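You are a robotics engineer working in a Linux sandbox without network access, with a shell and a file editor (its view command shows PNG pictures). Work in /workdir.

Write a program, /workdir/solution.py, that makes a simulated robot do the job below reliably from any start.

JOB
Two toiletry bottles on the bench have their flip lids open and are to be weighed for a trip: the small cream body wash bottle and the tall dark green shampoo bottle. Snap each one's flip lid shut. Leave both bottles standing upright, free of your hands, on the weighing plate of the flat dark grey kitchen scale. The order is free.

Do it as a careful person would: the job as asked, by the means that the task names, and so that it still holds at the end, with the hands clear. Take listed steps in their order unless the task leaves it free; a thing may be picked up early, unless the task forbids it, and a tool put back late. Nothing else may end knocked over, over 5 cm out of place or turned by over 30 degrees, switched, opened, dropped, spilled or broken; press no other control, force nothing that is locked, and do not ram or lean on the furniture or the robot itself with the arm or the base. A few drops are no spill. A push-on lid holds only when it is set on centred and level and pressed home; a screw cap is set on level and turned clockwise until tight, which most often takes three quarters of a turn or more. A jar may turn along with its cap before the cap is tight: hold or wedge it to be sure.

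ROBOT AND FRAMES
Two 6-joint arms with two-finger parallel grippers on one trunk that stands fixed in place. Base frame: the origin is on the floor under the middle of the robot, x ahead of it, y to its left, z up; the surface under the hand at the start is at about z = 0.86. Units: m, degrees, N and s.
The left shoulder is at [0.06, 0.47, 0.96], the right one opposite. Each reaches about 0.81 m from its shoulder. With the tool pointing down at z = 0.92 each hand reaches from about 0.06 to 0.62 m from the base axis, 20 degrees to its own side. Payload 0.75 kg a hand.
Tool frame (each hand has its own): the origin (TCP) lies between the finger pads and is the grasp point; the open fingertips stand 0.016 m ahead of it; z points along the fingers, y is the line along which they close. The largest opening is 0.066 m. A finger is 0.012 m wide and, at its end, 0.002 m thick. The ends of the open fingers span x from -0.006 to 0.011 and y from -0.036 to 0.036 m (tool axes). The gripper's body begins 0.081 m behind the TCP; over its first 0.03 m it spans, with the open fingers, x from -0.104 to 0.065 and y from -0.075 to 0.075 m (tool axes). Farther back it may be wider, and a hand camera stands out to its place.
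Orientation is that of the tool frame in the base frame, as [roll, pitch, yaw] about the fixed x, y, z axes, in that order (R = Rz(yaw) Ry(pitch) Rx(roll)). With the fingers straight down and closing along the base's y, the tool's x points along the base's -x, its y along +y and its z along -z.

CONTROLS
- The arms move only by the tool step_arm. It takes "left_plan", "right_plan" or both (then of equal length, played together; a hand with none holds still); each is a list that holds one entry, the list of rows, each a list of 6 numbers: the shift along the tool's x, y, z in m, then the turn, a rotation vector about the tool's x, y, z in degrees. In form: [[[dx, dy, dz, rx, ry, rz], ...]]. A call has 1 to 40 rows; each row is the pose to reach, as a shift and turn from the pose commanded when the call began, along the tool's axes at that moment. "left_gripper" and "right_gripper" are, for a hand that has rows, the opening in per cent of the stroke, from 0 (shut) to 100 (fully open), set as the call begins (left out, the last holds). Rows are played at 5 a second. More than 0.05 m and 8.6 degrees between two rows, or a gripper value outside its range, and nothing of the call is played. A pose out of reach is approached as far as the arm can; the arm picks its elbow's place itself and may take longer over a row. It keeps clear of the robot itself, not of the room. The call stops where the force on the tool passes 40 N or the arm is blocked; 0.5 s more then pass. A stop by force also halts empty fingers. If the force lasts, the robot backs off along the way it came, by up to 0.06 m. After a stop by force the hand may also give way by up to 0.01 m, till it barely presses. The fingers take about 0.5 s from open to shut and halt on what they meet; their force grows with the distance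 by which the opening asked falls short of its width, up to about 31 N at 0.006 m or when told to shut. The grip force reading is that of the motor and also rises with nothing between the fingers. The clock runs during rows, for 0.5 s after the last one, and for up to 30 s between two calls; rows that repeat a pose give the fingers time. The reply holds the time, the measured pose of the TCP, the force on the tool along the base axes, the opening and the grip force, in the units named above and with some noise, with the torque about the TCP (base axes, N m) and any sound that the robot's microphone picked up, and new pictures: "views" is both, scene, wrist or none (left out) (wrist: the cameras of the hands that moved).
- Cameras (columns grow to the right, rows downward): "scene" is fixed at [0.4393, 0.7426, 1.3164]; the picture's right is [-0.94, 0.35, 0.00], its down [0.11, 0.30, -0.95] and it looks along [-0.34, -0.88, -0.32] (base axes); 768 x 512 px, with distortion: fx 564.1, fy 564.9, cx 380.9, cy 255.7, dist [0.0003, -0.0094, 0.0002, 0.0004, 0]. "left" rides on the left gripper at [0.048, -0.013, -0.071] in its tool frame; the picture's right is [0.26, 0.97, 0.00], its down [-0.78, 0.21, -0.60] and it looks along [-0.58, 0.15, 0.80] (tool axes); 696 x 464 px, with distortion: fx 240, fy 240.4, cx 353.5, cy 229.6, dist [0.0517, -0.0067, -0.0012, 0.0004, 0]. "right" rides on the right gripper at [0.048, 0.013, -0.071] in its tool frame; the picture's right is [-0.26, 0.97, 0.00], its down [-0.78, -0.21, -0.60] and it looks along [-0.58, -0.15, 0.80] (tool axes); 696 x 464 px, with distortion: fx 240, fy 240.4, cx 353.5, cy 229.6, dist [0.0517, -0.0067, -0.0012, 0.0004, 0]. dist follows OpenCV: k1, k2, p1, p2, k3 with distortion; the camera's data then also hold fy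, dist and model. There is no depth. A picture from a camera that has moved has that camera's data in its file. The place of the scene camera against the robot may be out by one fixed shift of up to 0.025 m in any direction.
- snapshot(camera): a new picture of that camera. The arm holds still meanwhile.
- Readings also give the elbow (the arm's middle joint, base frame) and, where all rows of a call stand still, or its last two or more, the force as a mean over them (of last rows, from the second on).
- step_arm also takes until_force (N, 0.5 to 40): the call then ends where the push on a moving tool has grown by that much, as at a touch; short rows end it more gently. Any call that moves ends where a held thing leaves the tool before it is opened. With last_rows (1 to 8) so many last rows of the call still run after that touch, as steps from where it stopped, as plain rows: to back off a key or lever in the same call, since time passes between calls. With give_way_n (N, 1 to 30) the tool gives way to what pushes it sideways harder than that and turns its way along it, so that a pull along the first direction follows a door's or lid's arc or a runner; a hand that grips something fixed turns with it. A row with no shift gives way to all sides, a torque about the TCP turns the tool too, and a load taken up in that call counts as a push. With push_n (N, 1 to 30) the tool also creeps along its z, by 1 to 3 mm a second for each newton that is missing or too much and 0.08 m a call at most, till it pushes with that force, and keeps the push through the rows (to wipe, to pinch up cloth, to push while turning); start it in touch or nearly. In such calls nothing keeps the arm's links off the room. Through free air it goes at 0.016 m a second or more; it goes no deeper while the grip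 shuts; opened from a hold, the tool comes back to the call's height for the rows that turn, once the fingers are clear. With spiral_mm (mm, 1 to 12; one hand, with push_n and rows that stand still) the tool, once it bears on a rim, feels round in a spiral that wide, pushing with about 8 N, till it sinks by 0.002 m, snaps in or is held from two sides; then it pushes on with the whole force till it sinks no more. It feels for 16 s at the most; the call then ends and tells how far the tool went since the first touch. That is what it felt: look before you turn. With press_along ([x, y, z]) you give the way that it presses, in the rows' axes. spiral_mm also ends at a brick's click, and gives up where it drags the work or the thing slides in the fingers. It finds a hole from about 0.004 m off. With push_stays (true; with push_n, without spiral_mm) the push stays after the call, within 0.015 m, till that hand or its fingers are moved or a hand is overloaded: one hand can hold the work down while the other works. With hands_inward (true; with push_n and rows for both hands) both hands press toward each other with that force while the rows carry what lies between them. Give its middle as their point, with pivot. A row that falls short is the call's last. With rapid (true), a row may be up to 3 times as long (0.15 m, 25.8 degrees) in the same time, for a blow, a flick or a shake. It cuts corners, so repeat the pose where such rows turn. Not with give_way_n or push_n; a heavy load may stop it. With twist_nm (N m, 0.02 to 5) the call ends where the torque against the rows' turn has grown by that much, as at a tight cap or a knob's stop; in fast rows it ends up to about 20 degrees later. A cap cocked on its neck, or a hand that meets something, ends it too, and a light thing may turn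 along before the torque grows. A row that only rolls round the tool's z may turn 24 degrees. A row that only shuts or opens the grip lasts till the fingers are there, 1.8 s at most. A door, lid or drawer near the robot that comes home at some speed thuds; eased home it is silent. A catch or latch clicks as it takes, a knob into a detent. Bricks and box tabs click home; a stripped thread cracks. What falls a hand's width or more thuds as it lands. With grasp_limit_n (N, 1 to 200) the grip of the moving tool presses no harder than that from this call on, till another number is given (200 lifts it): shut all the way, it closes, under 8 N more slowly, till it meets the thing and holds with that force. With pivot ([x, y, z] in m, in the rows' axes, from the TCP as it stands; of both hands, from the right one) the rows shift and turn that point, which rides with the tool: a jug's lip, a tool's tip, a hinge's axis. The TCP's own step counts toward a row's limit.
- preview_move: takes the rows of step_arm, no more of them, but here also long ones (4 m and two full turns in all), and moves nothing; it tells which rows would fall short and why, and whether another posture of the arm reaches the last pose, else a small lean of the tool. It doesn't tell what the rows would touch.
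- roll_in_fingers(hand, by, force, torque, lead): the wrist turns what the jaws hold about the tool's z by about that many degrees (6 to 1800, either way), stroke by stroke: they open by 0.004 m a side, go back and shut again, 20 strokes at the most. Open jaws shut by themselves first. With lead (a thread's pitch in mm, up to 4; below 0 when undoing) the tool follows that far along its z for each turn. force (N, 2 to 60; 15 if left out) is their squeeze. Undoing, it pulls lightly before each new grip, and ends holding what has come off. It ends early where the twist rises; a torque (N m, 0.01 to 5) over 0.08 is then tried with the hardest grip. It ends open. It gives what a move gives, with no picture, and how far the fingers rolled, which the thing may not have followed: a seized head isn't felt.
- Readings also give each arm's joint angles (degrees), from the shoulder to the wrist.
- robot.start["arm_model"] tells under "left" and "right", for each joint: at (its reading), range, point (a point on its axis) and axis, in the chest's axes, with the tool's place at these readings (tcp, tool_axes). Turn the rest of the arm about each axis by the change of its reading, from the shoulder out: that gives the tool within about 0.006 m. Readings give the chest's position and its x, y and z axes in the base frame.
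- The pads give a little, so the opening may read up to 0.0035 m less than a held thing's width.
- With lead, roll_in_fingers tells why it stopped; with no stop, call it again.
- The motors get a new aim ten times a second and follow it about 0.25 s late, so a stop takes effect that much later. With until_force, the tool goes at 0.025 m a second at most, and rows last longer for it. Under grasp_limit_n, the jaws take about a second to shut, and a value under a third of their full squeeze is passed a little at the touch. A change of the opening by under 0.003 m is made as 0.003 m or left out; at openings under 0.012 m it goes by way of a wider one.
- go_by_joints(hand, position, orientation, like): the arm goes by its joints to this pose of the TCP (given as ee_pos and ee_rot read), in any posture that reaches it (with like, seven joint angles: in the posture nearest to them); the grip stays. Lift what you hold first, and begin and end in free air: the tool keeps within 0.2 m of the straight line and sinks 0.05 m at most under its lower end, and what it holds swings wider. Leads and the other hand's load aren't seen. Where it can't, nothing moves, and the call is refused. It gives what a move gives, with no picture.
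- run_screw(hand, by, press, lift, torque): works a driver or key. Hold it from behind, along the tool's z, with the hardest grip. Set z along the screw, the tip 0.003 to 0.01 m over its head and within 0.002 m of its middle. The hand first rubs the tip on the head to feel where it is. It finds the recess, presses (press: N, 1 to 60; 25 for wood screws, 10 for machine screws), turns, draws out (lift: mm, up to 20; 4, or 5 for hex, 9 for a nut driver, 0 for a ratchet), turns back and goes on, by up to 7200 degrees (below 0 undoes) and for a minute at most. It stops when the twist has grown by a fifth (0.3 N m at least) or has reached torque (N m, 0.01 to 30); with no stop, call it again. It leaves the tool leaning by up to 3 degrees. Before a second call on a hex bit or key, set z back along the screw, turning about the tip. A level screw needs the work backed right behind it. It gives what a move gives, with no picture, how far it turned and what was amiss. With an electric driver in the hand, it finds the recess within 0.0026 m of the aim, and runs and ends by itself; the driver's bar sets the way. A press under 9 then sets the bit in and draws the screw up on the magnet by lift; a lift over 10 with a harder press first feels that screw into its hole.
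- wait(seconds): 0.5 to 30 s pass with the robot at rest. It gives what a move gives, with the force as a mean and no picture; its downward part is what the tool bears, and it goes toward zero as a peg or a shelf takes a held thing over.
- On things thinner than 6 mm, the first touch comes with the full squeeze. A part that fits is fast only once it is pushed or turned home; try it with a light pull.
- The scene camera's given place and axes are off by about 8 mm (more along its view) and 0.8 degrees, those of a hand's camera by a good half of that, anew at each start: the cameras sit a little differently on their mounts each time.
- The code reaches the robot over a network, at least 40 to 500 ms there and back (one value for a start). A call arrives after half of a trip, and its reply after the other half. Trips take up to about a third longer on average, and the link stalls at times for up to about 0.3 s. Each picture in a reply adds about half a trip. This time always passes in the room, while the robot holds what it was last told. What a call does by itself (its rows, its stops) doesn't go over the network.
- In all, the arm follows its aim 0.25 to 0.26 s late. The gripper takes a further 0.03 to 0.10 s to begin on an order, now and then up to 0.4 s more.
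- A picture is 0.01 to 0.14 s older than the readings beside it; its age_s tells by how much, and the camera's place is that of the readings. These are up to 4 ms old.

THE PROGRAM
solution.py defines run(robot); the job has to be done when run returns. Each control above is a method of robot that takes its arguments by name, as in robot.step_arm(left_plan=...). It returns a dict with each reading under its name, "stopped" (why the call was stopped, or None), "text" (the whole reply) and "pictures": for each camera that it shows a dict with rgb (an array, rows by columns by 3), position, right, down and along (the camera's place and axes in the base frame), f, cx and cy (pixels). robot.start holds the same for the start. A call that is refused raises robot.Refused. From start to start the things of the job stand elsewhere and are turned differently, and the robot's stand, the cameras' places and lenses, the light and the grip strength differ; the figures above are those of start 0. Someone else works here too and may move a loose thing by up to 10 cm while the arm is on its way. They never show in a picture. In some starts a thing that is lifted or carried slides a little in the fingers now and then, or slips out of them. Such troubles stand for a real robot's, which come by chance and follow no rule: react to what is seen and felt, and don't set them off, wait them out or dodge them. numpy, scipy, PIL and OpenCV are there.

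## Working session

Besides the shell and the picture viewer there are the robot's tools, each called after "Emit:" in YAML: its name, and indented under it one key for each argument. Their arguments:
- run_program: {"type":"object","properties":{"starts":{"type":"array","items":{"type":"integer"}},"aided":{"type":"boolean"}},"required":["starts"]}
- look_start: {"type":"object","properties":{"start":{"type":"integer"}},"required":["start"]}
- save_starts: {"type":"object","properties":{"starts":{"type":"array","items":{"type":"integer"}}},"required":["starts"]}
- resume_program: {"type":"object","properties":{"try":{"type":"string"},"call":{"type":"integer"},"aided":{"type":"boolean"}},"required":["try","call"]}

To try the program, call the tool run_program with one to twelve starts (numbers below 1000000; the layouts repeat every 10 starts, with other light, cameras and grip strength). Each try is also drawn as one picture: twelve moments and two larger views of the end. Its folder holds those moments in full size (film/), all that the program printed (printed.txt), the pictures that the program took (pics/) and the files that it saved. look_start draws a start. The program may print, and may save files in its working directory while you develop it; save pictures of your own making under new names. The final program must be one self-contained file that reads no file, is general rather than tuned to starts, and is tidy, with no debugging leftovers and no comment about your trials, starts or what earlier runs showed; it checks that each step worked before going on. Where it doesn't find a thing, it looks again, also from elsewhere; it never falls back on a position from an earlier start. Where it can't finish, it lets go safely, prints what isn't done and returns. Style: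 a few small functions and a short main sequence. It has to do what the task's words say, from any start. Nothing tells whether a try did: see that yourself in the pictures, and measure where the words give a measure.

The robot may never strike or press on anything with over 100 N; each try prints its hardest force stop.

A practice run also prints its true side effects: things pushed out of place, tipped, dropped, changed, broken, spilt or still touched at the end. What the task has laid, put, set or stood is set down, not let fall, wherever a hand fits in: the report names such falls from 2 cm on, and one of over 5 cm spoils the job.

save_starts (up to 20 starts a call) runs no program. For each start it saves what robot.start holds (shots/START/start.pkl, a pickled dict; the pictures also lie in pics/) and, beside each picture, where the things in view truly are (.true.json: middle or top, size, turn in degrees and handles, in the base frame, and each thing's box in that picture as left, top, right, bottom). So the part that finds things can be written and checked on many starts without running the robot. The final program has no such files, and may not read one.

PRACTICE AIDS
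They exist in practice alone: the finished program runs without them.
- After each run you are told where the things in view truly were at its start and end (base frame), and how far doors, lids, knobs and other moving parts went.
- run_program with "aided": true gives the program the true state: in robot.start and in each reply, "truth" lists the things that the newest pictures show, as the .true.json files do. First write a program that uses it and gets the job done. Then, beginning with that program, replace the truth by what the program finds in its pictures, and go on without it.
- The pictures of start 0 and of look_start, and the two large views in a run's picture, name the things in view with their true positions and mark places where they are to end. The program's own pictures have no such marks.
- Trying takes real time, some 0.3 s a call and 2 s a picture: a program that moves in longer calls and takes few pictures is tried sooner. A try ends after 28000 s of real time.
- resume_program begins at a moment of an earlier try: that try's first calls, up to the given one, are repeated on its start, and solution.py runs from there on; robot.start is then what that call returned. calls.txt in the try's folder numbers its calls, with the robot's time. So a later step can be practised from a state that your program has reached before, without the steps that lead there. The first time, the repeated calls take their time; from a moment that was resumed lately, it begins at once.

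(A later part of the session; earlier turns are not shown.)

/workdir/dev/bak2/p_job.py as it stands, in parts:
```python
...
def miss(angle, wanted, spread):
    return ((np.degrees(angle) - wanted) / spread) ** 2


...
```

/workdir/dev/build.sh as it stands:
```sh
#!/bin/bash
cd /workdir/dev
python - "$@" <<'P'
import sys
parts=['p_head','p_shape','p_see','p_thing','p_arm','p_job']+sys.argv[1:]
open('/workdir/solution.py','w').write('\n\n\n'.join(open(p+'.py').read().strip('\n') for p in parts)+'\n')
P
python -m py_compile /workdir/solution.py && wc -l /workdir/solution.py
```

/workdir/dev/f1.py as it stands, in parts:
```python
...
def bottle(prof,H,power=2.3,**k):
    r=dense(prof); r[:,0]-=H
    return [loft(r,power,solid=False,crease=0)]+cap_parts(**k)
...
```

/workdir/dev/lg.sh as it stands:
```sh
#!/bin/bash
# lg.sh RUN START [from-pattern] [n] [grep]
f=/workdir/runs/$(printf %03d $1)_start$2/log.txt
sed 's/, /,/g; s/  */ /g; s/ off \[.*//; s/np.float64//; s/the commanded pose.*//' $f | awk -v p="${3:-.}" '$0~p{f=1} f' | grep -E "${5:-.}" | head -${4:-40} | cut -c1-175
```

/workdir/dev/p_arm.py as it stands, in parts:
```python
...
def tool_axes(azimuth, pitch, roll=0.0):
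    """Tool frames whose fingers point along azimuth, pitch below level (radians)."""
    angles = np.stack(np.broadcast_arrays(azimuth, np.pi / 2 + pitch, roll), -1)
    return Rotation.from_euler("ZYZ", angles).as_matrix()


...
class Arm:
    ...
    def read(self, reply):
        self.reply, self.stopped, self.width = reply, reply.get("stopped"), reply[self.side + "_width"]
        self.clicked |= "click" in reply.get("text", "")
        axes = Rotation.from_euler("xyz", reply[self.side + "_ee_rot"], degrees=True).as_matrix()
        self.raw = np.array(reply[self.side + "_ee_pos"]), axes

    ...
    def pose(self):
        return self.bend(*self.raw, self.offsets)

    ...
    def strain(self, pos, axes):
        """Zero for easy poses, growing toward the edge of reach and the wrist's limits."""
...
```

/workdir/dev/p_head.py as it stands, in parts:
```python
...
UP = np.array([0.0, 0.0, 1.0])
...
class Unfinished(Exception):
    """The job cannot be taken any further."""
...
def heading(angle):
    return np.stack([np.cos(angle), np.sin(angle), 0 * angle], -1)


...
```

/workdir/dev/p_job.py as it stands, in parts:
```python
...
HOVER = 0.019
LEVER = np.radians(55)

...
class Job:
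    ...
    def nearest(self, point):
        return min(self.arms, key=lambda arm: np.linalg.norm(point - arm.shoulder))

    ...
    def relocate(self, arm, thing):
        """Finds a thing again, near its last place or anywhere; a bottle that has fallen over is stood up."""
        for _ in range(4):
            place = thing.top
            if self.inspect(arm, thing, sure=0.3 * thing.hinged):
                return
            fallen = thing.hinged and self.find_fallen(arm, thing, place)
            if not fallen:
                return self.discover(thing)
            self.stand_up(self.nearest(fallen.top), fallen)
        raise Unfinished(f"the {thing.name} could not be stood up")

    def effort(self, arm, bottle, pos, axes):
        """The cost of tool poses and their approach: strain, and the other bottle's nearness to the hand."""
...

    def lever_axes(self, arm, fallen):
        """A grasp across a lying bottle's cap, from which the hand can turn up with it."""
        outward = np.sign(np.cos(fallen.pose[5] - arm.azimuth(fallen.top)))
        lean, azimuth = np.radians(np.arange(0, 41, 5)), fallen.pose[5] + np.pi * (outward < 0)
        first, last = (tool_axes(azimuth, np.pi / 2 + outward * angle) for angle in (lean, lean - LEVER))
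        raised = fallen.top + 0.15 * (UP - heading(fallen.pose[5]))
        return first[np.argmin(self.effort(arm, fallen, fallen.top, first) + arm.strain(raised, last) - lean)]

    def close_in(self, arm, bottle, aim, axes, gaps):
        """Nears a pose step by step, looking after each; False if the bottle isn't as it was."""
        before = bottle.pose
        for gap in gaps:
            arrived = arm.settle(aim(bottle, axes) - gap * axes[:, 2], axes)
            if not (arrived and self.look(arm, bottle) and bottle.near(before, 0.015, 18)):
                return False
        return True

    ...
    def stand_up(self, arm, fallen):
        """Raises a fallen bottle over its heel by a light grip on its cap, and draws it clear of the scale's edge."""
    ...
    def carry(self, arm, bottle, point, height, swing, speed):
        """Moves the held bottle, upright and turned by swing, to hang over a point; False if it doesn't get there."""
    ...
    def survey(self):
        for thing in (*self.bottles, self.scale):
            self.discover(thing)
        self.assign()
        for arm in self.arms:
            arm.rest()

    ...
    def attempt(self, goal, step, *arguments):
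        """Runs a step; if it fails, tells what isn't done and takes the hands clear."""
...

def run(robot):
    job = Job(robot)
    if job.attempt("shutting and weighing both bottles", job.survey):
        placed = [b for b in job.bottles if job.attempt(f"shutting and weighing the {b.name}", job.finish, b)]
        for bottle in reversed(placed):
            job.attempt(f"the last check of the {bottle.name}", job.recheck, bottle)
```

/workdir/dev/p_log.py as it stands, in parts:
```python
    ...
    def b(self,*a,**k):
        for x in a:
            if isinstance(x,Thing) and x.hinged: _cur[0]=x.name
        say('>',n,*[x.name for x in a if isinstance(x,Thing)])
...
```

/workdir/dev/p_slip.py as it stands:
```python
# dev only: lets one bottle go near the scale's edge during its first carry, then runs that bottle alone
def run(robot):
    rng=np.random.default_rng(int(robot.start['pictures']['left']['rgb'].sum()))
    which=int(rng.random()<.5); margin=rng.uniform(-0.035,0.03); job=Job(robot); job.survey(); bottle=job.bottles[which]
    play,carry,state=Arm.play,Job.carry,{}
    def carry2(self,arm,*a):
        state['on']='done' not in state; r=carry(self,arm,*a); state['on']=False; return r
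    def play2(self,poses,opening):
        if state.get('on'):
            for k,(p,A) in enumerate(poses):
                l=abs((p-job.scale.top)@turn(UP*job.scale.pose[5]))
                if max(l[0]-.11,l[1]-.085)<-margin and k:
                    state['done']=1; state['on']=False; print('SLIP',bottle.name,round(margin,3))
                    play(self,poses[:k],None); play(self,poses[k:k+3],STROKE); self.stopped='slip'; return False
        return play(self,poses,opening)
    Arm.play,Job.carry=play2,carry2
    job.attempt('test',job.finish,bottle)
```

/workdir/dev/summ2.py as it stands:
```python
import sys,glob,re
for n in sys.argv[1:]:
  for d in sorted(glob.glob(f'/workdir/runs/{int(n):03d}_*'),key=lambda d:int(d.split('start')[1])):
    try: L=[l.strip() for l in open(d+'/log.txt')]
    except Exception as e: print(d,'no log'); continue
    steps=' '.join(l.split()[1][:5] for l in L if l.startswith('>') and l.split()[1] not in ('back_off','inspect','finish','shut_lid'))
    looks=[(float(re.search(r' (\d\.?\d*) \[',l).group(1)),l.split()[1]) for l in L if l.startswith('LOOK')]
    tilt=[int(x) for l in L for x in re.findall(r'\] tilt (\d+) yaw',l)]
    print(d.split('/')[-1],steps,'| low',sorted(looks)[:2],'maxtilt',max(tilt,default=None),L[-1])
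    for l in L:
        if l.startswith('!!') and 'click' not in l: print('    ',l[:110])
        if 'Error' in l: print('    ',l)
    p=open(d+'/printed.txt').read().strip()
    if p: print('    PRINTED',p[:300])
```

```bash
cd /workdir/dev; python - <<'E'
t=open('p_job.py').read()
a=t.index('    def lever_axes(self'); b=t.index('    def close_in(self')
t=t[:a]+'''    def lever_axes(self, arm, fallen):
        """A grasp across a lying bottle's cap, from which the hand can turn up with it."""
        outward = np.sign(np.cos(fallen.pose[5] - arm.azimuth(fallen.top)))
        azimuth, pitch = fallen.pose[5] + np.pi * (outward < 0), np.radians(np.arange(65 if outward > 0 else 45, 86, 5))
        first, last = tool_axes(azimuth, pitch), tool_axes(azimuth, pitch - outward * LEVER)
        raised = fallen.top + fallen.bottle.height * (UP - heading(fallen.pose[5]))
        best = np.argmin(self.effort(arm, fallen, fallen.top, first) + arm.strain(raised, last) + miss(pitch, 50, 40))
        if arm.strain(fallen.top, first[best]) > 8:
            raise Unfinished(f"the {fallen.name} lies out of reach")
        return first[best]

'''+t[b:]
t=t.replace("LEVER = np.radians(55)","LEVER = np.radians(35)")
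t=t.replace("self.stand_up(self.nearest(fallen.top), fallen)","self.stand_up(arm, fallen)")
open('p_job.py','w').write(t)
t=open('p_slip.py').read()
t=t.replace("margin=rng.uniform(-0.035,0.03); job=Job(robot); job.survey(); bottle=job.bottles[which]","margin=rng.uniform(-0.025,0.006); name=['body wash','shampoo'][which]")
t=t.replace("def carry2(self,arm,*a):\n        state['on']='done' not in state; r=carry(self,arm,*a)","def carry2(self,arm,b,*a):\n        state['job']=self; state['on']='done' not in state and b.name==name; r=carry(self,arm,b,*a)")
t=t.replace("job.scale","state['job'].scale").replace("bottle.name,round","name,round").replace("    job.attempt('test',job.finish,bottle)","    _run0(robot)").replace("def run(robot):","_run0=run\ndef run(robot):")
open('p_slip.py','w').write(t)
E
cat p_slip.py; ./build.sh p_slip p_log
```

```text
# dev only: lets one bottle go near the scale's edge during its first carry, then runs that bottle alone
_run0=run
def run(robot):
    rng=np.random.default_rng(int(robot.start['pictures']['left']['rgb'].sum()))
    which=int(rng.random()<.5); margin=rng.uniform(-0.025,0.006); name=['body wash','shampoo'][which]
    play,carry,state=Arm.play,Job.carry,{}
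    def carry2(self,arm,b,*a):
        state['job']=self; state['on']='done' not in state and b.name==name; r=carry(self,arm,b,*a); state['on']=False; return r
    def play2(self,poses,opening):
        if state.get('on'):
            for k,(p,A) in enumerate(poses):
                l=abs((p-state['job'].scale.top)@turn(UP*state['job'].scale.pose[5]))
                if max(l[0]-.11,l[1]-.085)<-margin and k:
                    state['done']=1; state['on']=False; print('SLIP',name,round(margin,3))
                    play(self,poses[:k],None); play(self,poses[k:k+3],STROKE); self.stopped='slip'; return False
        return play(self,poses,opening)
    Arm.play,Job.carry=play2,carry2
    _run0(robot)
1053 /workdir/solution.py
```

Emit:
run_program:
  starts: [131,132,133,134,135,136,137,138,139,140]
  aided: true

```text
start 131: the program ran to its end; ended at 673 s after 285 calls; force stops 0; side effects: none; picture: runs/019_start131/film.png
truly, at the start (base frame, m): body wash bottle flip lid middle [0.353, 0.393, 1.002], turned to 110.0 degrees (shut 0.0, open 150.0); body wash bottle middle [0.331, 0.402, 0.923], turned -111.0 degrees; kitchen scale pan top [0.4, 0.122, 0.878], turned 180.0 degrees; shampoo bottle flip lid middle [0.341, -0.058, 1.072], turned to 110.0 degrees (shut 0.0, open 150.0); shampoo bottle middle [0.365, -0.058, 0.958], turned 89.0 degrees; kitchen scale tare button middle [0.345, 0.226, 0.879], slid to -0.0 (shut 0.0, open 0.002); kitchen scale middle [0.4, 0.14, 0.869], turned 180.0 degrees; clothespin jaw middle [0.525, -0.318, 0.869], turned to -0.0 degrees (shut 0.0, open 14.0); clothespin middle [0.533, -0.321, 0.869], turned -89.0 degrees; clothespin jaw middle [0.553, -0.322, 0.869], turned to -0.0 degrees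 (shut 0.0, open 14.0); clothespin middle [0.561, -0.325, 0.869], turned -88.0 degrees; clothespin jaw middle [0.581, -0.317, 0.869], turned to -0.0 degrees (shut 0.0, open 14.0); clothespin middle [0.589, -0.32, 0.869], turned -87.0 degrees; clothespin jaw middle [0.525, -0.227, 0.869], turned to -0.0 degrees (shut 0.0, open 14.0); clothespin middle [0.533, -0.23, 0.869], turned -86.0 degrees; clothespin jaw middle [0.609, -0.32, 0.869], turned to -0.0 degrees (shut 0.0, open 14.0)
truly, at the end (base frame, m): body wash bottle flip lid middle [0.431, 0.152, 1.009], turned to -0.0 degrees (shut 0.0, open 150.0); body wash bottle middle [0.431, 0.152, 0.941], turned -107.0 degrees; kitchen scale pan top [0.4, 0.122, 0.878], turned 180.0 degrees; shampoo bottle flip lid middle [0.371, 0.096, 1.079], turned to 0.0 degrees (shut 0.0, open 150.0); shampoo bottle middle [0.371, 0.095, 0.976], turned 111.0 degrees; kitchen scale tare button middle [0.345, 0.226, 0.879], slid to -0.0 (shut 0.0, open 0.002); kitchen scale middle [0.4, 0.14, 0.869], turned 180.0 degrees
truly, parts that move: body wash bottle flip lid turns from 0 (shut) to 150 (open) degrees: 110 at the start, -0 to 110 on the way, -0 at the end; shampoo bottle flip lid turns from 0 (shut) to 150 (open) degrees: 110 at the start, -0 to 110 on the way, 0 at the end; kitchen scale tare button slides from 0 (shut) to 2 (open) mm: -0 at the start, -0 to -0 on the way, -0 at the end; clothespin jaw turns from 0 (shut) to 14 (open) degrees: -0 at the start, -0 to -0 on the way, -0 at the end; clothespin jaw turns from 0 (shut) to 14 (open) degrees: -0 at the start, -0 to -0 on the way, -0 at the end; clothespin jaw turns from 0 (shut) to 14 (open) degrees: -0 at the start, -0 to -0 on the way, -0 at the end; clothespin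 jaw turns from 0 (shut) to 14 (open) degrees: -0 at the start, -0 to -0 on the way, -0 at the end; clothespin jaw turns from 0 (shut) to 14 (open) degrees: -0 at the start, -0 to -0 on the way, -0 at the end
SLIP shampoo 0.004

start 132: the program ran to its end; ended at 561 s after 221 calls; force stops 0; side effects: bottle tipped; bottle was dropped, not set down; body wash bottle was let fall 6 cm into its place; picture: runs/019_start132/film.png
truly, at the start (base frame, m): body wash bottle flip lid middle [0.403, 0.31, 1.002], turned to 110.0 degrees (shut 0.0, open 150.0); body wash bottle middle [0.379, 0.313, 0.923], turned -97.0 degrees; kitchen scale pan top [0.4, 0.072, 0.878], turned 180.0 degrees; shampoo bottle flip lid middle [0.354, -0.094, 1.072], turned to 110.0 degrees (shut 0.0, open 150.0); shampoo bottle middle [0.338, -0.076, 0.958], turned -138.0 degrees; kitchen scale tare button middle [0.345, 0.176, 0.879], slid to -0.0 (shut 0.0, open 0.002); clothespin middle [0.533, -0.371, 0.869], turned -89.0 degrees; kitchen scale middle [0.4, 0.09, 0.869], turned 180.0 degrees; clothespin jaw middle [0.553, -0.372, 0.869], turned to -0.0 degrees (shut 0.0, open 14.0); clothespin middle [0.561, -0.375, 0.869], turned -88.0 degrees; clothespin jaw middle [0.581, -0.367, 0.869], turned to -0.0 degrees (shut 0.0, open 14.0); clothespin middle [0.589, -0.37, 0.869], turned -87.0 degrees; peg tray middle [0.58, -0.325, 0.872], turned -90.0 degrees; clothespin jaw middle [0.609, -0.37, 0.869], turned to -0.0 degrees (shut 0.0, open 14.0); clothespin middle [0.561, -0.275, 0.869], turned -87.0 degrees; clothespin middle [0.617, -0.374, 0.869], turned -94.0 degrees
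truly, at the end (base frame, m): body wash bottle flip lid middle [0.425, 0.393, 0.889], turned to -0.0 degrees (shut 0.0, open 150.0); body wash bottle middle [0.41, 0.327, 0.889], turned 167.0 degrees; kitchen scale pan top [0.4, 0.072, 0.878], turned -180.0 degrees; shampoo bottle flip lid middle [0.37, 0.047, 1.079], turned to 0.1 degrees (shut 0.0, open 150.0); shampoo bottle middle [0.37, 0.047, 0.976], turned -174.0 degrees; kitchen scale tare button middle [0.345, 0.176, 0.879], slid to -0.0 (shut 0.0, open 0.002)
truly, parts that move: body wash bottle flip lid turns from 0 (shut) to 150 (open) degrees: 110 at the start, -0 to 110 on the way, -0 at the end; shampoo bottle flip lid turns from 0 (shut) to 150 (open) degrees: 110 at the start, 0 to 110 on the way, 0.1 at the end; kitchen scale tare button slides from 0 (shut) to 2 (open) mm: -0 at the start, -0 to -0 on the way, -0 at the end; clothespin jaw turns from 0 (shut) to 14 (open) degrees: -0 at the start, -0 to -0 on the way, -0 at the end; clothespin jaw turns from 0 (shut) to 14 (open) degrees: -0 at the start, -0 to -0 on the way, -0 at the end; clothespin jaw turns from 0 (shut) to 14 (open) degrees: -0 at the start, -0 to -0 on the way, -0 at the end; clothespin jaw turns from 0 (shut) to 14 (open) degrees: -0 at the start, -0 to -0 on the way, -0 at the end; middle bench drawer slides from 0 (shut) to 360 (open) mm: 0 at the start, 0 to 0 on the way, 0 at the end
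SLIP body wash -0.007
Not done: shutting and weighing the body wash (the body wash was not found)

start 133: the program ran to its end; ended at 615 s after 246 calls; force stops 0; side effects: none; picture: runs/019_start133/film.png
truly, at the start (base frame, m): body wash bottle flip lid middle [0.389, 0.384, 1.002], turned to 110.0 degrees (shut 0.0, open 150.0); body wash bottle middle [0.413, 0.382, 0.923], turned 85.0 degrees; kitchen scale pan top [0.4, 0.172, 0.878], turned 180.0 degrees; shampoo bottle flip lid middle [0.386, -0.117, 1.072], turned to 110.0 degrees (shut 0.0, open 150.0); shampoo bottle middle [0.408, -0.108, 0.958], turned 112.0 degrees; kitchen scale tare button middle [0.345, 0.276, 0.879], slid to -0.0 (shut 0.0, open 0.002); kitchen scale middle [0.4, 0.19, 0.869], turned 180.0 degrees; clothespin middle [0.533, -0.271, 0.869], turned -89.0 degrees; clothespin jaw middle [0.553, -0.272, 0.869], turned to -0.0 degrees (shut 0.0, open 14.0); clothespin middle [0.561, -0.275, 0.869], turned -88.0 degrees; laundry pod middle [0.548, 0.078, 0.873], turned -92.0 degrees
truly, at the end (base frame, m): body wash bottle flip lid middle [0.434, 0.198, 1.009], turned to -0.0 degrees (shut 0.0, open 150.0); body wash bottle middle [0.435, 0.198, 0.941], turned -94.0 degrees; kitchen scale pan top [0.4, 0.172, 0.878], turned 180.0 degrees; shampoo bottle flip lid middle [0.37, 0.146, 1.079], turned to -0.0 degrees (shut 0.0, open 150.0); shampoo bottle middle [0.37, 0.145, 0.976], turned 145.0 degrees; kitchen scale tare button middle [0.345, 0.276, 0.879], slid to -0.0 (shut 0.0, open 0.002); kitchen scale middle [0.4, 0.19, 0.869], turned 180.0 degrees
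truly, parts that move: body wash bottle flip lid turns from 0 (shut) to 150 (open) degrees: 110 at the start, 0 to 110 on the way, -0 at the end; shampoo bottle flip lid turns from 0 (shut) to 150 (open) degrees: 110 at the start, 0 to 110 on the way, -0 at the end; kitchen scale tare button slides from 0 (shut) to 2 (open) mm: -0 at the start, -0 to -0 on the way, -0 at the end; clothespin jaw turns from 0 (shut) to 14 (open) degrees: -0 at the start, -0 to -0 on the way, -0 at the end; clothespin jaw turns from 0 (shut) to 14 (open) degrees: -0 at the start, -0 to -0 on the way, -0 at the end; clothespin jaw turns from 0 (shut) to 14 (open) degrees: -0 at the start, -0 to -0 on the way, -0 at the end; clothespin jaw turns from 0 (shut) to 14 (open) degrees: -0 at the start, -0 to -0 on the way, -0 at the end; clothespin jaw turns from 0 (shut) to 14 (open) degrees: -0 at the start, -0 to -0 on the way, -0 at the end
SLIP body wash 0.006

start 134: the program ran to its end; ended at 653 s after 260 calls; force stops 0; side effects: none; picture: runs/019_start134/film.png
truly, at the start (base frame, m): body wash bottle flip lid middle [0.322, 0.362, 1.002], turned to 110.0 degrees (shut 0.0, open 150.0); body wash bottle middle [0.315, 0.339, 0.923], turned -17.0 degrees; kitchen scale pan top [0.35, 0.022, 0.878], turned 180.0 degrees; shampoo bottle flip lid middle [0.355, -0.142, 1.072], turned to 110.0 degrees (shut 0.0, open 150.0); shampoo bottle middle [0.359, -0.166, 0.958], turned 10.0 degrees; kitchen scale tare button middle [0.295, 0.126, 0.879], slid to -0.0 (shut 0.0, open 0.002); clothespin jaw middle [0.475, -0.418, 0.869], turned to -0.0 degrees (shut 0.0, open 14.0); clothespin middle [0.483, -0.421, 0.869], turned -89.0 degrees; clothespin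 jaw middle [0.503, -0.422, 0.869], turned to -0.0 degrees (shut 0.0, open 14.0); clothespin middle [0.511, -0.425, 0.869], turned -88.0 degrees; clothespin middle [0.483, -0.33, 0.869], turned -86.0 degrees; clothespin jaw middle [0.531, -0.417, 0.869], turned to -0.0 degrees (shut 0.0, open 14.0); kitchen scale middle [0.35, 0.04, 0.869], turned 180.0 degrees; clothespin middle [0.539, -0.42, 0.869], turned -87.0 degrees; clothespin jaw middle [0.503, -0.322, 0.869], turned to -0.0 degrees (shut 0.0, open 14.0); peg tray middle [0.53, -0.375, 0.872], turned -90.0 degrees
truly, at the end (base frame, m): body wash bottle flip lid middle [0.32, 0.047, 1.009], turned to 0.0 degrees (shut 0.0, open 150.0); body wash bottle middle [0.32, 0.048, 0.941], turned -4.0 degrees; kitchen scale pan top [0.35, 0.022, 0.878], turned -180.0 degrees; shampoo bottle flip lid middle [0.38, -0.015, 1.079], turned to 0.0 degrees (shut 0.0, open 150.0); shampoo bottle middle [0.38, -0.014, 0.976], turned -11.0 degrees; kitchen scale tare button middle [0.295, 0.126, 0.879], slid to -0.0 (shut 0.0, open 0.002)
truly, parts that move: body wash bottle flip lid turns from 0 (shut) to 150 (open) degrees: 110 at the start, -0 to 110 on the way, 0 at the end; shampoo bottle flip lid turns from 0 (shut) to 150 (open) degrees: 110 at the start, -0 to 110 on the way, 0 at the end; kitchen scale tare button slides from 0 (shut) to 2 (open) mm: -0 at the start, -0 to -0 on the way, -0 at the end; clothespin jaw turns from 0 (shut) to 14 (open) degrees: -0 at the start, -0 to -0 on the way, -0 at the end; clothespin jaw turns from 0 (shut) to 14 (open) degrees: -0 at the start, -0 to -0 on the way, -0 at the end; clothespin jaw turns from 0 (shut) to 14 (open) degrees: -0 at the start, -0 to -0 on the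 way, -0 at the end; clothespin jaw turns from 0 (shut) to 14 (open) degrees: -0 at the start, -0 to -0 on the way, -0 at the end; clothespin jaw turns from 0 (shut) to 14 (open) degrees: -0 at the start, -0 to -0 on the way, -0 at the end
SLIP body wash -0.003

start 135: the program ran to its end; ended at 554 s after 257 calls; force stops 0; side effects: none; picture: runs/019_start135/film.png
truly, at the start (base frame, m): body wash bottle flip lid middle [0.471, 0.261, 1.002], turned to 110.0 degrees (shut 0.0, open 150.0); body wash bottle middle [0.447, 0.256, 0.923], turned -79.0 degrees; kitchen scale pan top [0.4, 0.072, 0.878], turned 180.0 degrees; shampoo bottle flip lid middle [0.299, -0.214, 1.072], turned to 110.0 degrees (shut 0.0, open 150.0); shampoo bottle middle [0.321, -0.204, 0.958], turned 115.0 degrees; kitchen scale tare button middle [0.345, 0.176, 0.879], slid to -0.0 (shut 0.0, open 0.002); kitchen scale middle [0.4, 0.09, 0.869], turned 180.0 degrees; clothespin jaw middle [0.525, -0.368, 0.869], turned to -0.0 degrees (shut 0.0, open 14.0); clothespin middle [0.533, -0.371, 0.869], turned -89.0 degrees; clothespin jaw middle [0.553, -0.372, 0.869], turned to -0.0 degrees (shut 0.0, open 14.0); clothespin middle [0.561, -0.375, 0.869], turned -88.0 degrees; clothespin jaw middle [0.525, -0.277, 0.869], turned to -0.0 degrees (shut 0.0, open 14.0); clothespin jaw middle [0.581, -0.367, 0.869], turned to -0.0 degrees (shut 0.0, open 14.0); clothespin middle [0.533, -0.28, 0.869], turned -86.0 degrees; clothespin middle [0.589, -0.37, 0.869], turned -87.0 degrees; peg tray middle [0.58, -0.325, 0.872], turned -90.0 degrees
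truly, at the end (base frame, m): body wash bottle flip lid middle [0.425, 0.099, 1.009], turned to -0.0 degrees (shut 0.0, open 150.0); body wash bottle middle [0.425, 0.099, 0.941], turned -113.0 degrees; kitchen scale pan top [0.4, 0.072, 0.878], turned 180.0 degrees; shampoo bottle flip lid middle [0.377, 0.048, 1.079], turned to -0.0 degrees (shut 0.0, open 150.0); shampoo bottle middle [0.377, 0.047, 0.976], turned 171.0 degrees; kitchen scale tare button middle [0.345, 0.176, 0.879], slid to -0.0 (shut 0.0, open 0.002)
truly, parts that move: body wash bottle flip lid turns from 0 (shut) to 150 (open) degrees: 110 at the start, 0 to 110 on the way, -0 at the end; shampoo bottle flip lid turns from 0 (shut) to 150 (open) degrees: 110 at the start, -0 to 110 on the way, -0 at the end; kitchen scale tare button slides from 0 (shut) to 2 (open) mm: -0 at the start, -0 to -0 on the way, -0 at the end; clothespin jaw turns from 0 (shut) to 14 (open) degrees: -0 at the start, -0 to -0 on the way, -0 at the end; clothespin jaw turns from 0 (shut) to 14 (open) degrees: -0 at the start, -0 to -0 on the way, -0 at the end; clothespin jaw turns from 0 (shut) to 14 (open) degrees: -0 at the start, -0 to -0 on the way, -0 at the end; clothespin jaw turns from 0 (shut) to 14 (open) degrees: -0 at the start, -0 to -0 on the way, -0 at the end; clothespin jaw turns from 0 (shut) to 14 (open) degrees: -0 at the start, -0 to -0 on the way, -0 at the end
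SLIP shampoo -0.015

start 136: the program ran to its end; ended at 560 s after 250 calls; force stops 1, the hardest at 40 N; side effects: none; picture: runs/019_start136/film.png
truly, at the start (base frame, m): body wash bottle flip lid middle [0.524, 0.271, 1.002], turned to 110.0 degrees (shut 0.0, open 150.0); body wash bottle middle [0.527, 0.295, 0.923], turned 173.0 degrees; kitchen scale pan top [0.55, 0.022, 0.878], turned 180.0 degrees; shampoo bottle flip lid middle [0.608, -0.28, 1.072], turned to 110.0 degrees (shut 0.0, open 150.0); shampoo bottle middle [0.595, -0.3, 0.958], turned -33.0 degrees
truly, at the end (base frame, m): body wash bottle flip lid middle [0.522, 0.051, 1.009], turned to 0.0 degrees (shut 0.0, open 150.0); body wash bottle middle [0.522, 0.05, 0.941], turned -158.0 degrees; kitchen scale pan top [0.55, 0.022, 0.878], turned -180.0 degrees; shampoo bottle flip lid middle [0.58, -0.003, 1.079], turned to -0.0 degrees (shut 0.0, open 150.0); shampoo bottle middle [0.581, -0.003, 0.976], turned -26.0 degrees
truly, parts that move: body wash bottle flip lid turns from 0 (shut) to 150 (open) degrees: 110 at the start, 0 to 110 on the way, 0 at the end; shampoo bottle flip lid turns from 0 (shut) to 150 (open) degrees: 110 at the start, 0 to 110 on the way, -0 at the end; kitchen scale tare button slides from 0 (shut) to 2 (open) mm: -0 at the start, -0 to -0 on the way, -0 at the end; clothespin jaw turns from 0 (shut) to 14 (open) degrees: -0 at the start, -0 to -0 on the way, -0 at the end; clothespin jaw turns from 0 (shut) to 14 (open) degrees: -0 at the start, -0 to -0 on the way, -0 at the end; clothespin jaw turns from 0 (shut) to 14 (open) degrees: -0 at the start, -0 to -0 on the way, -0 at the end; clothespin jaw turns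 from 0 (shut) to 14 (open) degrees: -0 at the start, -0 to -0 on the way, -0 at the end; clothespin jaw turns from 0 (shut) to 14 (open) degrees: -0 at the start, -0 to -0 on the way, -0 at the end
SLIP body wash -0.02

start 137: the program ran to its end; ended at 662 s after 299 calls; force stops 0; side effects: none; picture: runs/019_start137/film.png
truly, at the start (base frame, m): body wash bottle flip lid middle [0.454, 0.334, 1.002], turned to 110.0 degrees (shut 0.0, open 150.0); body wash bottle middle [0.443, 0.312, 0.923], turned -26.0 degrees; kitchen scale pan top [0.45, 0.072, 0.878], turned 180.0 degrees; shampoo bottle flip lid middle [0.474, -0.036, 1.072], turned to 110.0 degrees (shut 0.0, open 150.0); shampoo bottle middle [0.473, -0.06, 0.958], turned -2.0 degrees; kitchen scale tare button middle [0.395, 0.176, 0.879], slid to -0.0 (shut 0.0, open 0.002); kitchen scale middle [0.45, 0.09, 0.869], turned 180.0 degrees; clothespin middle [0.583, -0.371, 0.869], turned -89.0 degrees; clothespin jaw middle [0.603, -0.372, 0.869], turned to -0.0 degrees (shut 0.0, open 14.0); clothespin middle [0.611, -0.375, 0.869], turned -88.0 degrees; clothespin middle [0.583, -0.28, 0.869], turned -86.0 degrees
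truly, at the end (base frame, m): body wash bottle flip lid middle [0.482, 0.095, 1.009], turned to -0.0 degrees (shut 0.0, open 150.0); body wash bottle middle [0.483, 0.095, 0.941], turned -87.0 degrees; kitchen scale pan top [0.45, 0.072, 0.878], turned 180.0 degrees; shampoo bottle flip lid middle [0.422, 0.04, 1.079], turned to 0.0 degrees (shut 0.0, open 150.0); shampoo bottle middle [0.423, 0.041, 0.976], turned -13.0 degrees; kitchen scale tare button middle [0.395, 0.176, 0.879], slid to -0.0 (shut 0.0, open 0.002)
truly, parts that move: body wash bottle flip lid turns from 0 (shut) to 150 (open) degrees: 110 at the start, -0 to 110 on the way, -0 at the end; shampoo bottle flip lid turns from 0 (shut) to 150 (open) degrees: 110 at the start, 0 to 110 on the way, 0 at the end; kitchen scale tare button slides from 0 (shut) to 2 (open) mm: -0 at the start, -0 to -0 on the way, -0 at the end; clothespin jaw turns from 0 (shut) to 14 (open) degrees: -0 at the start, -0 to -0 on the way, -0 at the end; middle bench drawer slides from 0 (shut) to 360 (open) mm: 0 at the start, 0 to 0 on the way, 0 at the end; clothespin jaw turns from 0 (shut) to 14 (open) degrees: -0 at the start, -0 to -0 on the way, -0 at the end; clothespin jaw turns from 0 (shut) to 14 (open) degrees: -0 at the start, -0 to -0 on the way, -0 at the end; clothespin jaw turns from 0 (shut) to 14 (open) degrees: -0 at the start, -0 to -0 on the way, -0 at the end
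SLIP body wash -0.008

start 138: the program ran to its end; ended at 783 s after 359 calls; force stops 0; side effects: none; picture: runs/019_start138/film.png
truly, at the start (base frame, m): body wash bottle flip lid middle [0.459, 0.1, 1.002], turned to 110.0 degrees (shut 0.0, open 150.0); body wash bottle middle [0.469, 0.122, 0.923], turned 154.0 degrees; kitchen scale pan top [0.5, -0.128, 0.878], turned 180.0 degrees; shampoo bottle flip lid middle [0.464, -0.315, 1.072], turned to 110.0 degrees (shut 0.0, open 150.0); shampoo bottle middle [0.467, -0.291, 0.958], turned 174.0 degrees; kitchen scale middle [0.5, -0.11, 0.869], turned 180.0 degrees; kitchen scale tare button middle [0.445, -0.024, 0.879], slid to -0.0 (shut 0.0, open 0.002)
truly, at the end (base frame, m): body wash bottle flip lid middle [0.473, -0.096, 1.009], turned to -0.0 degrees (shut 0.0, open 150.0); body wash bottle middle [0.473, -0.096, 0.941], turned -178.0 degrees; kitchen scale pan top [0.5, -0.128, 0.878], turned 180.0 degrees; shampoo bottle flip lid middle [0.524, -0.153, 1.079], turned to 0.0 degrees (shut 0.0, open 150.0); shampoo bottle middle [0.524, -0.154, 0.976], turned 157.0 degrees
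truly, parts that move: body wash bottle flip lid turns from 0 (shut) to 150 (open) degrees: 110 at the start, -0 to 110 on the way, -0 at the end; shampoo bottle flip lid turns from 0 (shut) to 150 (open) degrees: 110 at the start, 0 to 110 on the way, 0 at the end; kitchen scale tare button slides from 0 (shut) to 2 (open) mm: -0 at the start, -0 to -0 on the way, -0 at the end; middle bench drawer slides from 0 (shut) to 360 (open) mm: 0 at the start, 0 to 0 on the way, 0 at the end; clothespin jaw turns from 0 (shut) to 14 (open) degrees: -0 at the start, -0 to -0 on the way, -0 at the end; clothespin jaw turns from 0 (shut) to 14 (open) degrees: -0 at the start, -0 to -0 on the way, -0 at the end; clothespin jaw turns from 0 (shut) to 14 (open) degrees: -0 at the start, -0 to -0 on the way, -0 at the end; tester key slides from 0 (shut) to 3 (open) mm: -0 at the start, -0 to -0 on the way, -0 at the end
SLIP body wash -0.019

start 139: the program ran to its end; ended at 731 s after 277 calls; force stops 0; side effects: none; picture: runs/019_start139/film.png
truly, at the start (base frame, m): body wash bottle flip lid middle [0.501, 0.257, 1.002], turned to 110.0 degrees (shut 0.0, open 150.0); body wash bottle middle [0.522, 0.269, 0.923], turned 121.0 degrees; kitchen scale pan top [0.5, 0.072, 0.878], turned 180.0 degrees; shampoo bottle flip lid middle [0.512, -0.226, 1.072], turned to 110.0 degrees (shut 0.0, open 150.0); shampoo bottle middle [0.512, -0.202, 0.958], turned -180.0 degrees
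truly, at the end (base frame, m): body wash bottle flip lid middle [0.532, 0.104, 1.009], turned to 0.0 degrees (shut 0.0, open 150.0); body wash bottle middle [0.532, 0.104, 0.941], turned -151.0 degrees; kitchen scale pan top [0.5, 0.072, 0.878], turned 180.0 degrees; shampoo bottle flip lid middle [0.476, 0.05, 1.079], turned to 0.0 degrees (shut 0.0, open 150.0); shampoo bottle middle [0.476, 0.05, 0.976], turned 175.0 degrees; kitchen scale tare button middle [0.445, 0.176, 0.879], slid to -0.0 (shut 0.0, open 0.002)
truly, parts that move: body wash bottle flip lid turns from 0 (shut) to 150 (open) degrees: 110 at the start, -0 to 110 on the way, 0 at the end; shampoo bottle flip lid turns from 0 (shut) to 150 (open) degrees: 110 at the start, -0 to 110 on the way, 0 at the end; kitchen scale tare button slides from 0 (shut) to 2 (open) mm: -0 at the start, -0 to -0 on the way, -0 at the end; middle bench drawer slides from 0 (shut) to 360 (open) mm: 0 at the start, 0 to 0 on the way, 0 at the end; clothespin jaw turns from 0 (shut) to 14 (open) degrees: -0 at the start, -0 to -0 on the way, -0 at the end; clothespin jaw turns from 0 (shut) to 14 (open) degrees: -0 at the start, -0 to -0 on the way, -0 at the end; clothespin jaw turns from 0 (shut) to 14 (open) degrees: -0 at the start, -0 to -0 on the way, -0 at the end; clothespin jaw turns from 0 (shut) to 14 (open) degrees: -0 at the start, -0 to -0 on the way, -0 at the end
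SLIP body wash -0.003

start 140: the program ran to its end; ended at 618 s after 294 calls; force stops 0; side effects: none; picture: runs/019_start140/film.png
truly, at the start (base frame, m): body wash bottle flip lid middle [0.314, 0.333, 1.002], turned to 110.0 degrees (shut 0.0, open 150.0); body wash bottle middle [0.32, 0.31, 0.923], turned 15.0 degrees; kitchen scale pan top [0.35, 0.072, 0.878], turned 180.0 degrees; shampoo bottle flip lid middle [0.334, -0.097, 1.072], turned to 110.0 degrees (shut 0.0, open 150.0); shampoo bottle middle [0.327, -0.074, 0.958], turned -162.0 degrees; kitchen scale tare button middle [0.295, 0.176, 0.879], slid to -0.0 (shut 0.0, open 0.002); clothespin jaw middle [0.475, -0.368, 0.869], turned to -0.0 degrees (shut 0.0, open 14.0); clothespin middle [0.483, -0.371, 0.869], turned -89.0 degrees; clothespin jaw middle [0.503, -0.372, 0.869], turned to -0.0 degrees (shut 0.0, open 14.0); clothespin middle [0.511, -0.375, 0.869], turned -88.0 degrees; kitchen scale middle [0.35, 0.09, 0.869], turned 180.0 degrees; clothespin jaw middle [0.531, -0.367, 0.869], turned to -0.0 degrees (shut 0.0, open 14.0); clothespin middle [0.539, -0.37, 0.869], turned -87.0 degrees; clothespin middle [0.483, -0.28, 0.869], turned -86.0 degrees; peg tray middle [0.53, -0.325, 0.872], turned -90.0 degrees; clothespin jaw middle [0.559, -0.37, 0.869], turned to -0.0 degrees (shut 0.0, open 14.0)
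truly, at the end (base frame, m): body wash bottle flip lid middle [0.382, 0.102, 1.009], turned to -0.0 degrees (shut 0.0, open 150.0); body wash bottle middle [0.382, 0.101, 0.941], turned -150.0 degrees; kitchen scale pan top [0.35, 0.072, 0.878], turned 180.0 degrees; shampoo bottle flip lid middle [0.322, 0.037, 1.079], turned to -0.0 degrees (shut 0.0, open 150.0); shampoo bottle middle [0.322, 0.037, 0.976], turned -171.0 degrees; kitchen scale tare button middle [0.295, 0.176, 0.879], slid to -0.0 (shut 0.0, open 0.002)
truly, parts that move: body wash bottle flip lid turns from 0 (shut) to 150 (open) degrees: 110 at the start, -0 to 110 on the way, -0 at the end; shampoo bottle flip lid turns from 0 (shut) to 150 (open) degrees: 110 at the start, 0 to 110 on the way, -0 at the end; kitchen scale tare button slides from 0 (shut) to 2 (open) mm: -0 at the start, -0 to -0 on the way, -0 at the end; clothespin jaw turns from 0 (shut) to 14 (open) degrees: -0 at the start, -0 to -0 on the way, -0 at the end; clothespin jaw turns from 0 (shut) to 14 (open) degrees: -0 at the start, -0 to -0 on the way, -0 at the end; clothespin jaw turns from 0 (shut) to 14 (open) degrees: -0 at the start, -0 to -0 on the way, -0 at the end; clothespin jaw turns from 0 (shut) to 14 (open) degrees: -0 at the start, -0 to -0 on the way, -0 at the end; clothespin jaw turns from 0 (shut) to 14 (open) degrees: -0 at the start, -0 to -0 on the way, -0 at the end
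SLIP body wash -0.002
```

```bash
cd /workdir/dev; mkdir -p bak3; cp p_*.py bak3; python summ2.py 19 | grep -v PRINTED | cut -c1-220 | sed 's/disco disco disco//'; ./lg.sh 19 132 "> find_fallen" 400 "^ *(> [sfwpd]|LOOK|search|grip|!!|axes)" | cut -c1-120 | head -36
```

```text
019_start131  appro raise weigh appro trans appro raise weigh appro trans find_ stand appro weigh appro trans reche reche | low [(0.0, '49'), (0.0, '50')] maxtilt 90 END real 1094 cpu 187
     !! left 131.3 stopped in row 2 (left hand): the held thing left the tool; the commanded pose is now the measur
019_start132  appro raise weigh appro trans find_ disco appro raise press weigh appro trans reche | low [(0.0, '28'), (0.0, '29')] maxtilt 90 END real 1115 cpu 213
Not done: shutting and weighing the body wash (the body wash was not found)
019_start133  appro raise weigh appro trans find_ stand appro weigh appro trans appro raise weigh appro trans reche reche | low [(0.0, '28'), (0.0, '29')] maxtilt 90 END real 1089 cpu 193
     !! left 100.4 stopped in row 2 (left hand): the held thing left the tool; the commanded pose is now the measur
019_start134  appro raise weigh appro trans find_ stand appro weigh appro trans appro raise weigh appro trans reche reche | low [(0.0, '28'), (0.0, '29')] maxtilt 90 END real 1202 cpu 232
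019_start135  appro raise weigh appro trans appro raise weigh appro trans find_ stand appro weigh appro trans reche reche | low [(0.0, '49'), (0.0, '50')] maxtilt 90 END real 1017 cpu 180
019_start136  appro raise weigh appro trans find_ stand appro weigh appro trans appro raise weigh appro trans reche reche | low [(0.0, '28'), (0.0, '29')] maxtilt 90 END real 873 cpu 150
     !! right 500.1 stopped in row 5 (right hand): the force on the tool passed its limit at 40 N (the readings are
019_start137  appro raise press weigh appro trans weigh appro trans find_ stand appro weigh appro trans appro raise press weigh appro trans weigh appro trans reche reche | low [(0.0, '40'), (0.0, '41')] 
     !! left 176.2 stopped in row 7 (left hand): the held thing left the tool; the commanded pose is now the measur
     !! right 556.7 stopped in row 8 (right hand): the held thing left the tool; the commanded pose is now the meas
019_start138  appro raise weigh appro trans find_ stand appro find_ stand appro weigh appro trans appro raise weigh appro trans reche reche | low [(0.0, '29'), (0.0, '30')] maxtilt 90 END real 1267 cpu 2
019_start139  appro raise weigh appro trans find_ stand appro weigh appro trans appro raise weigh appro trans reche reche | low [(0.0, '35'), (0.0, '36')] maxtilt 90 END real 1254 cpu 264
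019_start140  appro raise weigh appro trans find_ stand appro weigh appro trans appro raise press weigh appro weigh appro trans reche reche | low [(0.0, '28'), (0.0, '29')] maxtilt 90 END real 1059 cpu 1
 > find_fallen body wash
 search 33 body wash ((0.22),'[0.4205,0.2762,0.8585] tilt [3.7,0.5] yaw 81 lid 0.0')
 search 33 body wash ((0.26),'[0.4046,0.2584,0.8793] tilt [1.7,-2.4] yaw 267 lid 0.0')
 LOOK 33 l body wash fallen0 0 [0.3503,0.2166,0.8785] tilt [0.0,0.0] yaw 0 lid 0.0 | T [0.41,0.327] [0.856,0.923] tilt 9
 search 34 body wash ((0.22),'[0.3982,0.2267,0.8523] tilt [-2.0,1.3] yaw 250 lid 0.0')
 search 34 body wash ((0.33),'[0.4179,0.378,0.8878] tilt [0.6,-8.3] yaw 77 lid 0.0')
 LOOK 34 l body wash fallen90 0.33 [0.4179,0.3778,0.8878] tilt [0.6,-8.3] yaw 77 lid 0.0 | T [0.41,0.327] [0.856,0.923] 
 search 35 body wash ((0.22),'[0.5678,0.3372,0.871] tilt [1.4,2.4] yaw 173 lid 0.0')
 search 35 body wash ((0.25),'[0.4209,0.3748,0.8822] tilt [-7.4,-5.9] yaw 74 lid 0.0')
 LOOK 35 l body wash fallen90 0.25 [0.421,0.3751,0.8822] tilt [-7.4,-5.8] yaw 74 lid 0.0 | T [0.41,0.327] [0.856,0.923] 
 search 36 body wash ((0.26),'[0.3845,0.2571,0.9028] tilt [0.3,0.4] yaw 264 lid 0.0')
 search 36 body wash ((0.26),'[0.3901,0.2562,0.8952] tilt [-1.0,-5.1] yaw 257 lid 0.0')
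 LOOK 36 l body wash fallen90 0.25 [0.4213,0.379,0.8876] tilt [0.6,-5.8] yaw 76 lid 0.0 | T [0.41,0.327] [0.856,0.923] t
 search 37 body wash ((0.24),'[0.4219,0.1646,0.8108] tilt [0.2,9.9] yaw 178 lid 0.0')
 search 37 body wash ((0.24),'[0.3997,0.1582,0.8906] tilt [0.9,-2.5] yaw 274 lid 0.0')
 LOOK 37 l body wash fallen0 0 [0.4407,0.1377,0.89] tilt [0.0,0.0] yaw 0 lid 0.0 | T [0.41,0.327] [0.856,0.923] tilt 90 
 search 38 body wash ((0.23),'[0.3758,0.1558,0.8609] tilt [-5.8,0.6] yaw 263 lid 0.0')
 search 38 body wash ((0.29),'[0.3928,0.1652,0.918] tilt [-6.8,-0.7] yaw 271 lid 0.0')
 LOOK 38 l body wash fallen90 0.29 [0.3929,0.1651,0.9177] tilt [-6.8,-0.6] yaw 271 lid 0.0 | T [0.41,0.327] [0.856,0.923
 search 39 body wash ((0.22),'[0.6437,0.3377,0.8758] tilt [-2.2,0.7] yaw 277 lid 0.0')
 search 39 body wash ((0.22),'[0.3912,0.1882,0.9346] tilt [2.2,5.4] yaw 274 lid 0.0')
 LOOK 39 l body wash fallen90 0.23 [0.391,0.1867,0.9334] tilt [2.2,5.4] yaw 274 lid 0.0 | T [0.41,0.327] [0.856,0.923] t
 search 40 body wash ((0.22),'[0.4443,0.164,0.8257] tilt [-0.4,1.7] yaw 1 lid 0.0')
 search 40 body wash ((0.24),'[0.4382,0.3955,0.8667] tilt [0.3,-3.5] yaw 76 lid 0.0')
 LOOK 40 l body wash fallen0 0 [0.391,0.1867,0.9334] tilt [2.2,5.4] yaw 274 lid 0.0 | T [0.41,0.327] [0.856,0.923] tilt 
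 > discover body wash
 search 41 body wash ((0.23),'[0.5045,0.3148,1.005] tilt [6.2,-1.5] yaw 253 lid 100.3')
 search 42 body wash ((0.19),'[0.456,0.0625,0.9952] tilt [2.4,5.5] yaw 231 lid 150.0')
 search 43 body wash ((0.23),'[0.4728,0.3094,1.0277] tilt [9.3,-1.4] yaw 80 lid 80.0')
 search 44 body wash ((0.15),'[0.8758,-0.1645,1.002] tilt [3.3,0.4] yaw 205 lid 138.7')
 search 45 body wash ((0.23),'[0.7253,-0.0493,0.9685] tilt [-2.6,-2.2] yaw 145 lid 150.0')
 search 46 body wash ((0.21),'[0.463,0.0111,0.9881] tilt [2.3,-2.2] yaw 248 lid 139.0')
 search 47 body wash ((0.24),'[0.3835,0.1854,1.0103] tilt [-1.7,1.4] yaw 276 lid 125.5')
 search 48 body wash ((0.18),'[0.3813,-0.6826,0.981] tilt [-0.2,2.0] yaw 197 lid 93.0')
 search 49 body wash ((0.27),'[0.5071,0.3082,1.006] tilt [8.8,-0.7] yaw 253 lid 99.0')
 search 50 body wash ((0.2),'[0.1737,-0.5758,0.9989] tilt [1.7,-2.0] yaw 271 lid 150.0')
```

```bash
cd /workdir/dev; ./lg.sh 19 138 "> stand_up" 400 "^ *(> [sfwp]|LOOK|grip|!!|axes)" | grep -v "LOOK.* 0 \[" | cut -c1-160 | head -22; echo; grep -n -B7 -A5 "passed its limit" ../runs/019_start136/log.txt | sed 's/, /,/g; s/  */ /g; s/ off \[.*//' | cut -c1-190
```

```text
 > stand_up body wash
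 axes swing,pitch,roll [-52.0,45.0,-0.0] lean -0.0 hinge rel -180 strain 0.0
 LOOK 37 l body wash fallen0 0.39 [0.4499,0.1609,0.8801] tilt [0.9,0.0] yaw 90 lid 0.0 | T [0.458,0.097] [0.86,0.898] tilt 90 yaw 269 lid 0.1
 LOOK 38 l body wash fallen0 0.4 [0.4494,0.1609,0.8768] tilt [-0.5,0.9] yaw 90 lid 0.0 | T [0.458,0.097] [0.86,0.898] tilt 90 yaw 269 lid 0.1
 LOOK 39 l body wash fallen0 0.44 [0.4492,0.1608,0.877] tilt [-0.4,0.5] yaw 90 lid 0.0 | T [0.458,0.097] [0.86,0.898] tilt 90 yaw 269 lid 0.1
 LOOK 40 l body wash fallen0 0.44 [0.4487,0.1569,0.8773] tilt [-0.1,-0.4] yaw 90 lid 0.0 | T [0.458,0.097] [0.86,0.898] tilt 90 yaw 269 lid 0.1
 LOOK 41 l body wash fallen0 0.39 [0.449,0.1577,0.8785] tilt [0.5,-1.2] yaw 89 lid 0.0 | T [0.458,0.097] [0.86,0.898] tilt 90 yaw 269 lid 0.1
 grip 0 0.0352 7.9 T [0.459,0.097] [0.86,0.898] tilt 90 yaw 269 lid 0.2
 grip 0.066 0.066 0.1 T [0.459,0.097] [0.86,0.898] tilt 90 yaw 269 lid 0.2
 > find_fallen body wash
 LOOK 47 l body wash fallen0 0.29 [0.4605,0.0406,0.89] tilt [-3.0,-0.2] yaw 283 lid 0.0 | T [0.459,0.097] [0.86,0.898] tilt 90 yaw 269 lid 0.2
 LOOK 48 l body wash fallen0 0.46 [0.4491,0.1608,0.8883] tilt [2.8,-0.2] yaw 90 lid 0.0 | T [0.459,0.097] [0.86,0.898] tilt 90 yaw 269 lid 0.2
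 > stand_up body wash
 axes swing,pitch,roll [-52.0,45.0,0.0] lean 0.0 hinge rel -180 strain 0.0
 LOOK 49 l body wash fallen0 0.39 [0.4486,0.1641,0.8775] tilt [-1.2,0.9] yaw 89 lid 0.0 | T [0.459,0.097] [0.86,0.898] tilt 90 yaw 269 lid 0.2
 LOOK 50 l body wash fallen0 0.42 [0.4482,0.1609,0.8773] tilt [-0.4,0.6] yaw 89 lid 0.0 | T [0.459,0.097] [0.86,0.898] tilt 90 yaw 269 lid 0.2
 LOOK 51 l body wash fallen0 0.41 [0.448,0.1613,0.8775] tilt [-0.4,0.8] yaw 89 lid 0.0 | T [0.459,0.097] [0.86,0.898] tilt 90 yaw 269 lid 0.2
 LOOK 52 l body wash fallen0 0.42 [0.4477,0.1567,0.8778] tilt [0.0,-1.2] yaw 89 lid 0.0 | T [0.459,0.097] [0.86,0.898] tilt 90 yaw 269 lid 0.2
 LOOK 53 l body wash fallen0 0.41 [0.4484,0.1582,0.8791] tilt [0.5,-0.6] yaw 89 lid 0.0 | T [0.459,0.097] [0.86,0.898] tilt 90 yaw 269 lid 0.2
 grip 0 0.0316 7.0 T [0.469,0.093] [0.857,0.901] tilt 89 yaw 275 lid 0.0
 grip 0.066 0.066 0.1 T [0.463,0.074] [0.86,0.987] tilt 0 yaw 259 lid -0.0
 LOOK 54 l body wash 0.34 [0.4662,0.0722,0.9764] tilt [1.7,3.5] yaw 89 lid 0.0 | T [0.463,0.074] [0.86,0.987] tilt 0 yaw 259 lid -0.0

272- HAND 69 [0.5968,-0.2932,1.0843] tilt [0.3,0.5] yaw 64 lid 0.0 rel [3.3,1.6,-0.4] | T [0.597,-0.299] [0.887,1.085] tilt 1 yaw 56 lid -0.0
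273- mv r 486.2 [0.593,-0.292,1.094] err [-2.2,-0.1,1.4] 0.4 w 0.0303 F [-1.0,0.0,-14.0] T [0.596,-0.297] [0.897,1.095] tilt 1 yaw 56 lid -0.0
274- HAND 70 [0.5953,-0.2907,1.0948] tilt [-0.3,0.6] yaw 69 lid 0.0 rel [2.7,1.1,-0.4] | T [0.596,-0.297] [0.897,1.095] tilt 1 yaw 56 lid -0.0
275- WATCH 71 [0.5576,0.0449,0.8765] tilt [0.7,-1.6] yaw 91 lid 110.0 | T [0.55,0.04] yaw 90
276- mv r 497.9 [0.573,0.002,1.094] err [0.2,-0.1,-0.8] 0.3 w 0.0303 F [-25.0,-24.0,-16.0] T [0.581,-0.001] [0.894,1.092] tilt 1 yaw 64 lid -0.0
277- HAND 72 [0.5782,0.0041,1.0923] tilt [-0.6,-0.3] yaw 71 lid 0.0 rel [3.0,2.6,-0.4] | T [0.581,-0.001] [0.894,1.092] tilt 1 yaw 64 lid -0.0
278- WATCH 73 [0.5571,0.045,0.877] tilt [0.7,-1.5] yaw 91 lid 110.0 | T [0.55,0.04] yaw 90
279: !! right 500.1 stopped in row 5 (right hand): the force on the tool passed its limit at 40 N (the readings are from after the stop); the commanded pose is now the measured one ['stopped
280- mv r 500.1 [0.572,0.001,1.085] err [-2.3,1.8,-3.1] 1.0 w 0.0303 F [-9.0,-8.0,-6.0] T [0.577,0.0] [0.882,1.081] tilt 1 yaw 64 lid -0.0
281- mv r 501.3 [0.572,0.001,1.085] err [-0.9,0.5,-3.2] 0.9 w 0.0303 F [28.0,28.0,5.0] T [0.578,-0.001] [0.883,1.081] tilt 1 yaw 64 lid -0.0
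282- mv r 502.7 [0.572,0.001,1.078] err [0.5,-1.6,0.2] 0.2 w 0.0303 F [25.0,24.0,4.0] T [0.58,-0.003] [0.879,1.077] tilt 1 yaw 64 lid -0.0
283- mv r 504.1 [0.572,0.001,1.072] err [0.8,-0.4,4.8] 0.5 w 0.0303 F [22.0,20.0,5.0] T [0.581,-0.002] [0.878,1.075] tilt 0 yaw 64 lid -0.0
284- > back_off shampoo
```

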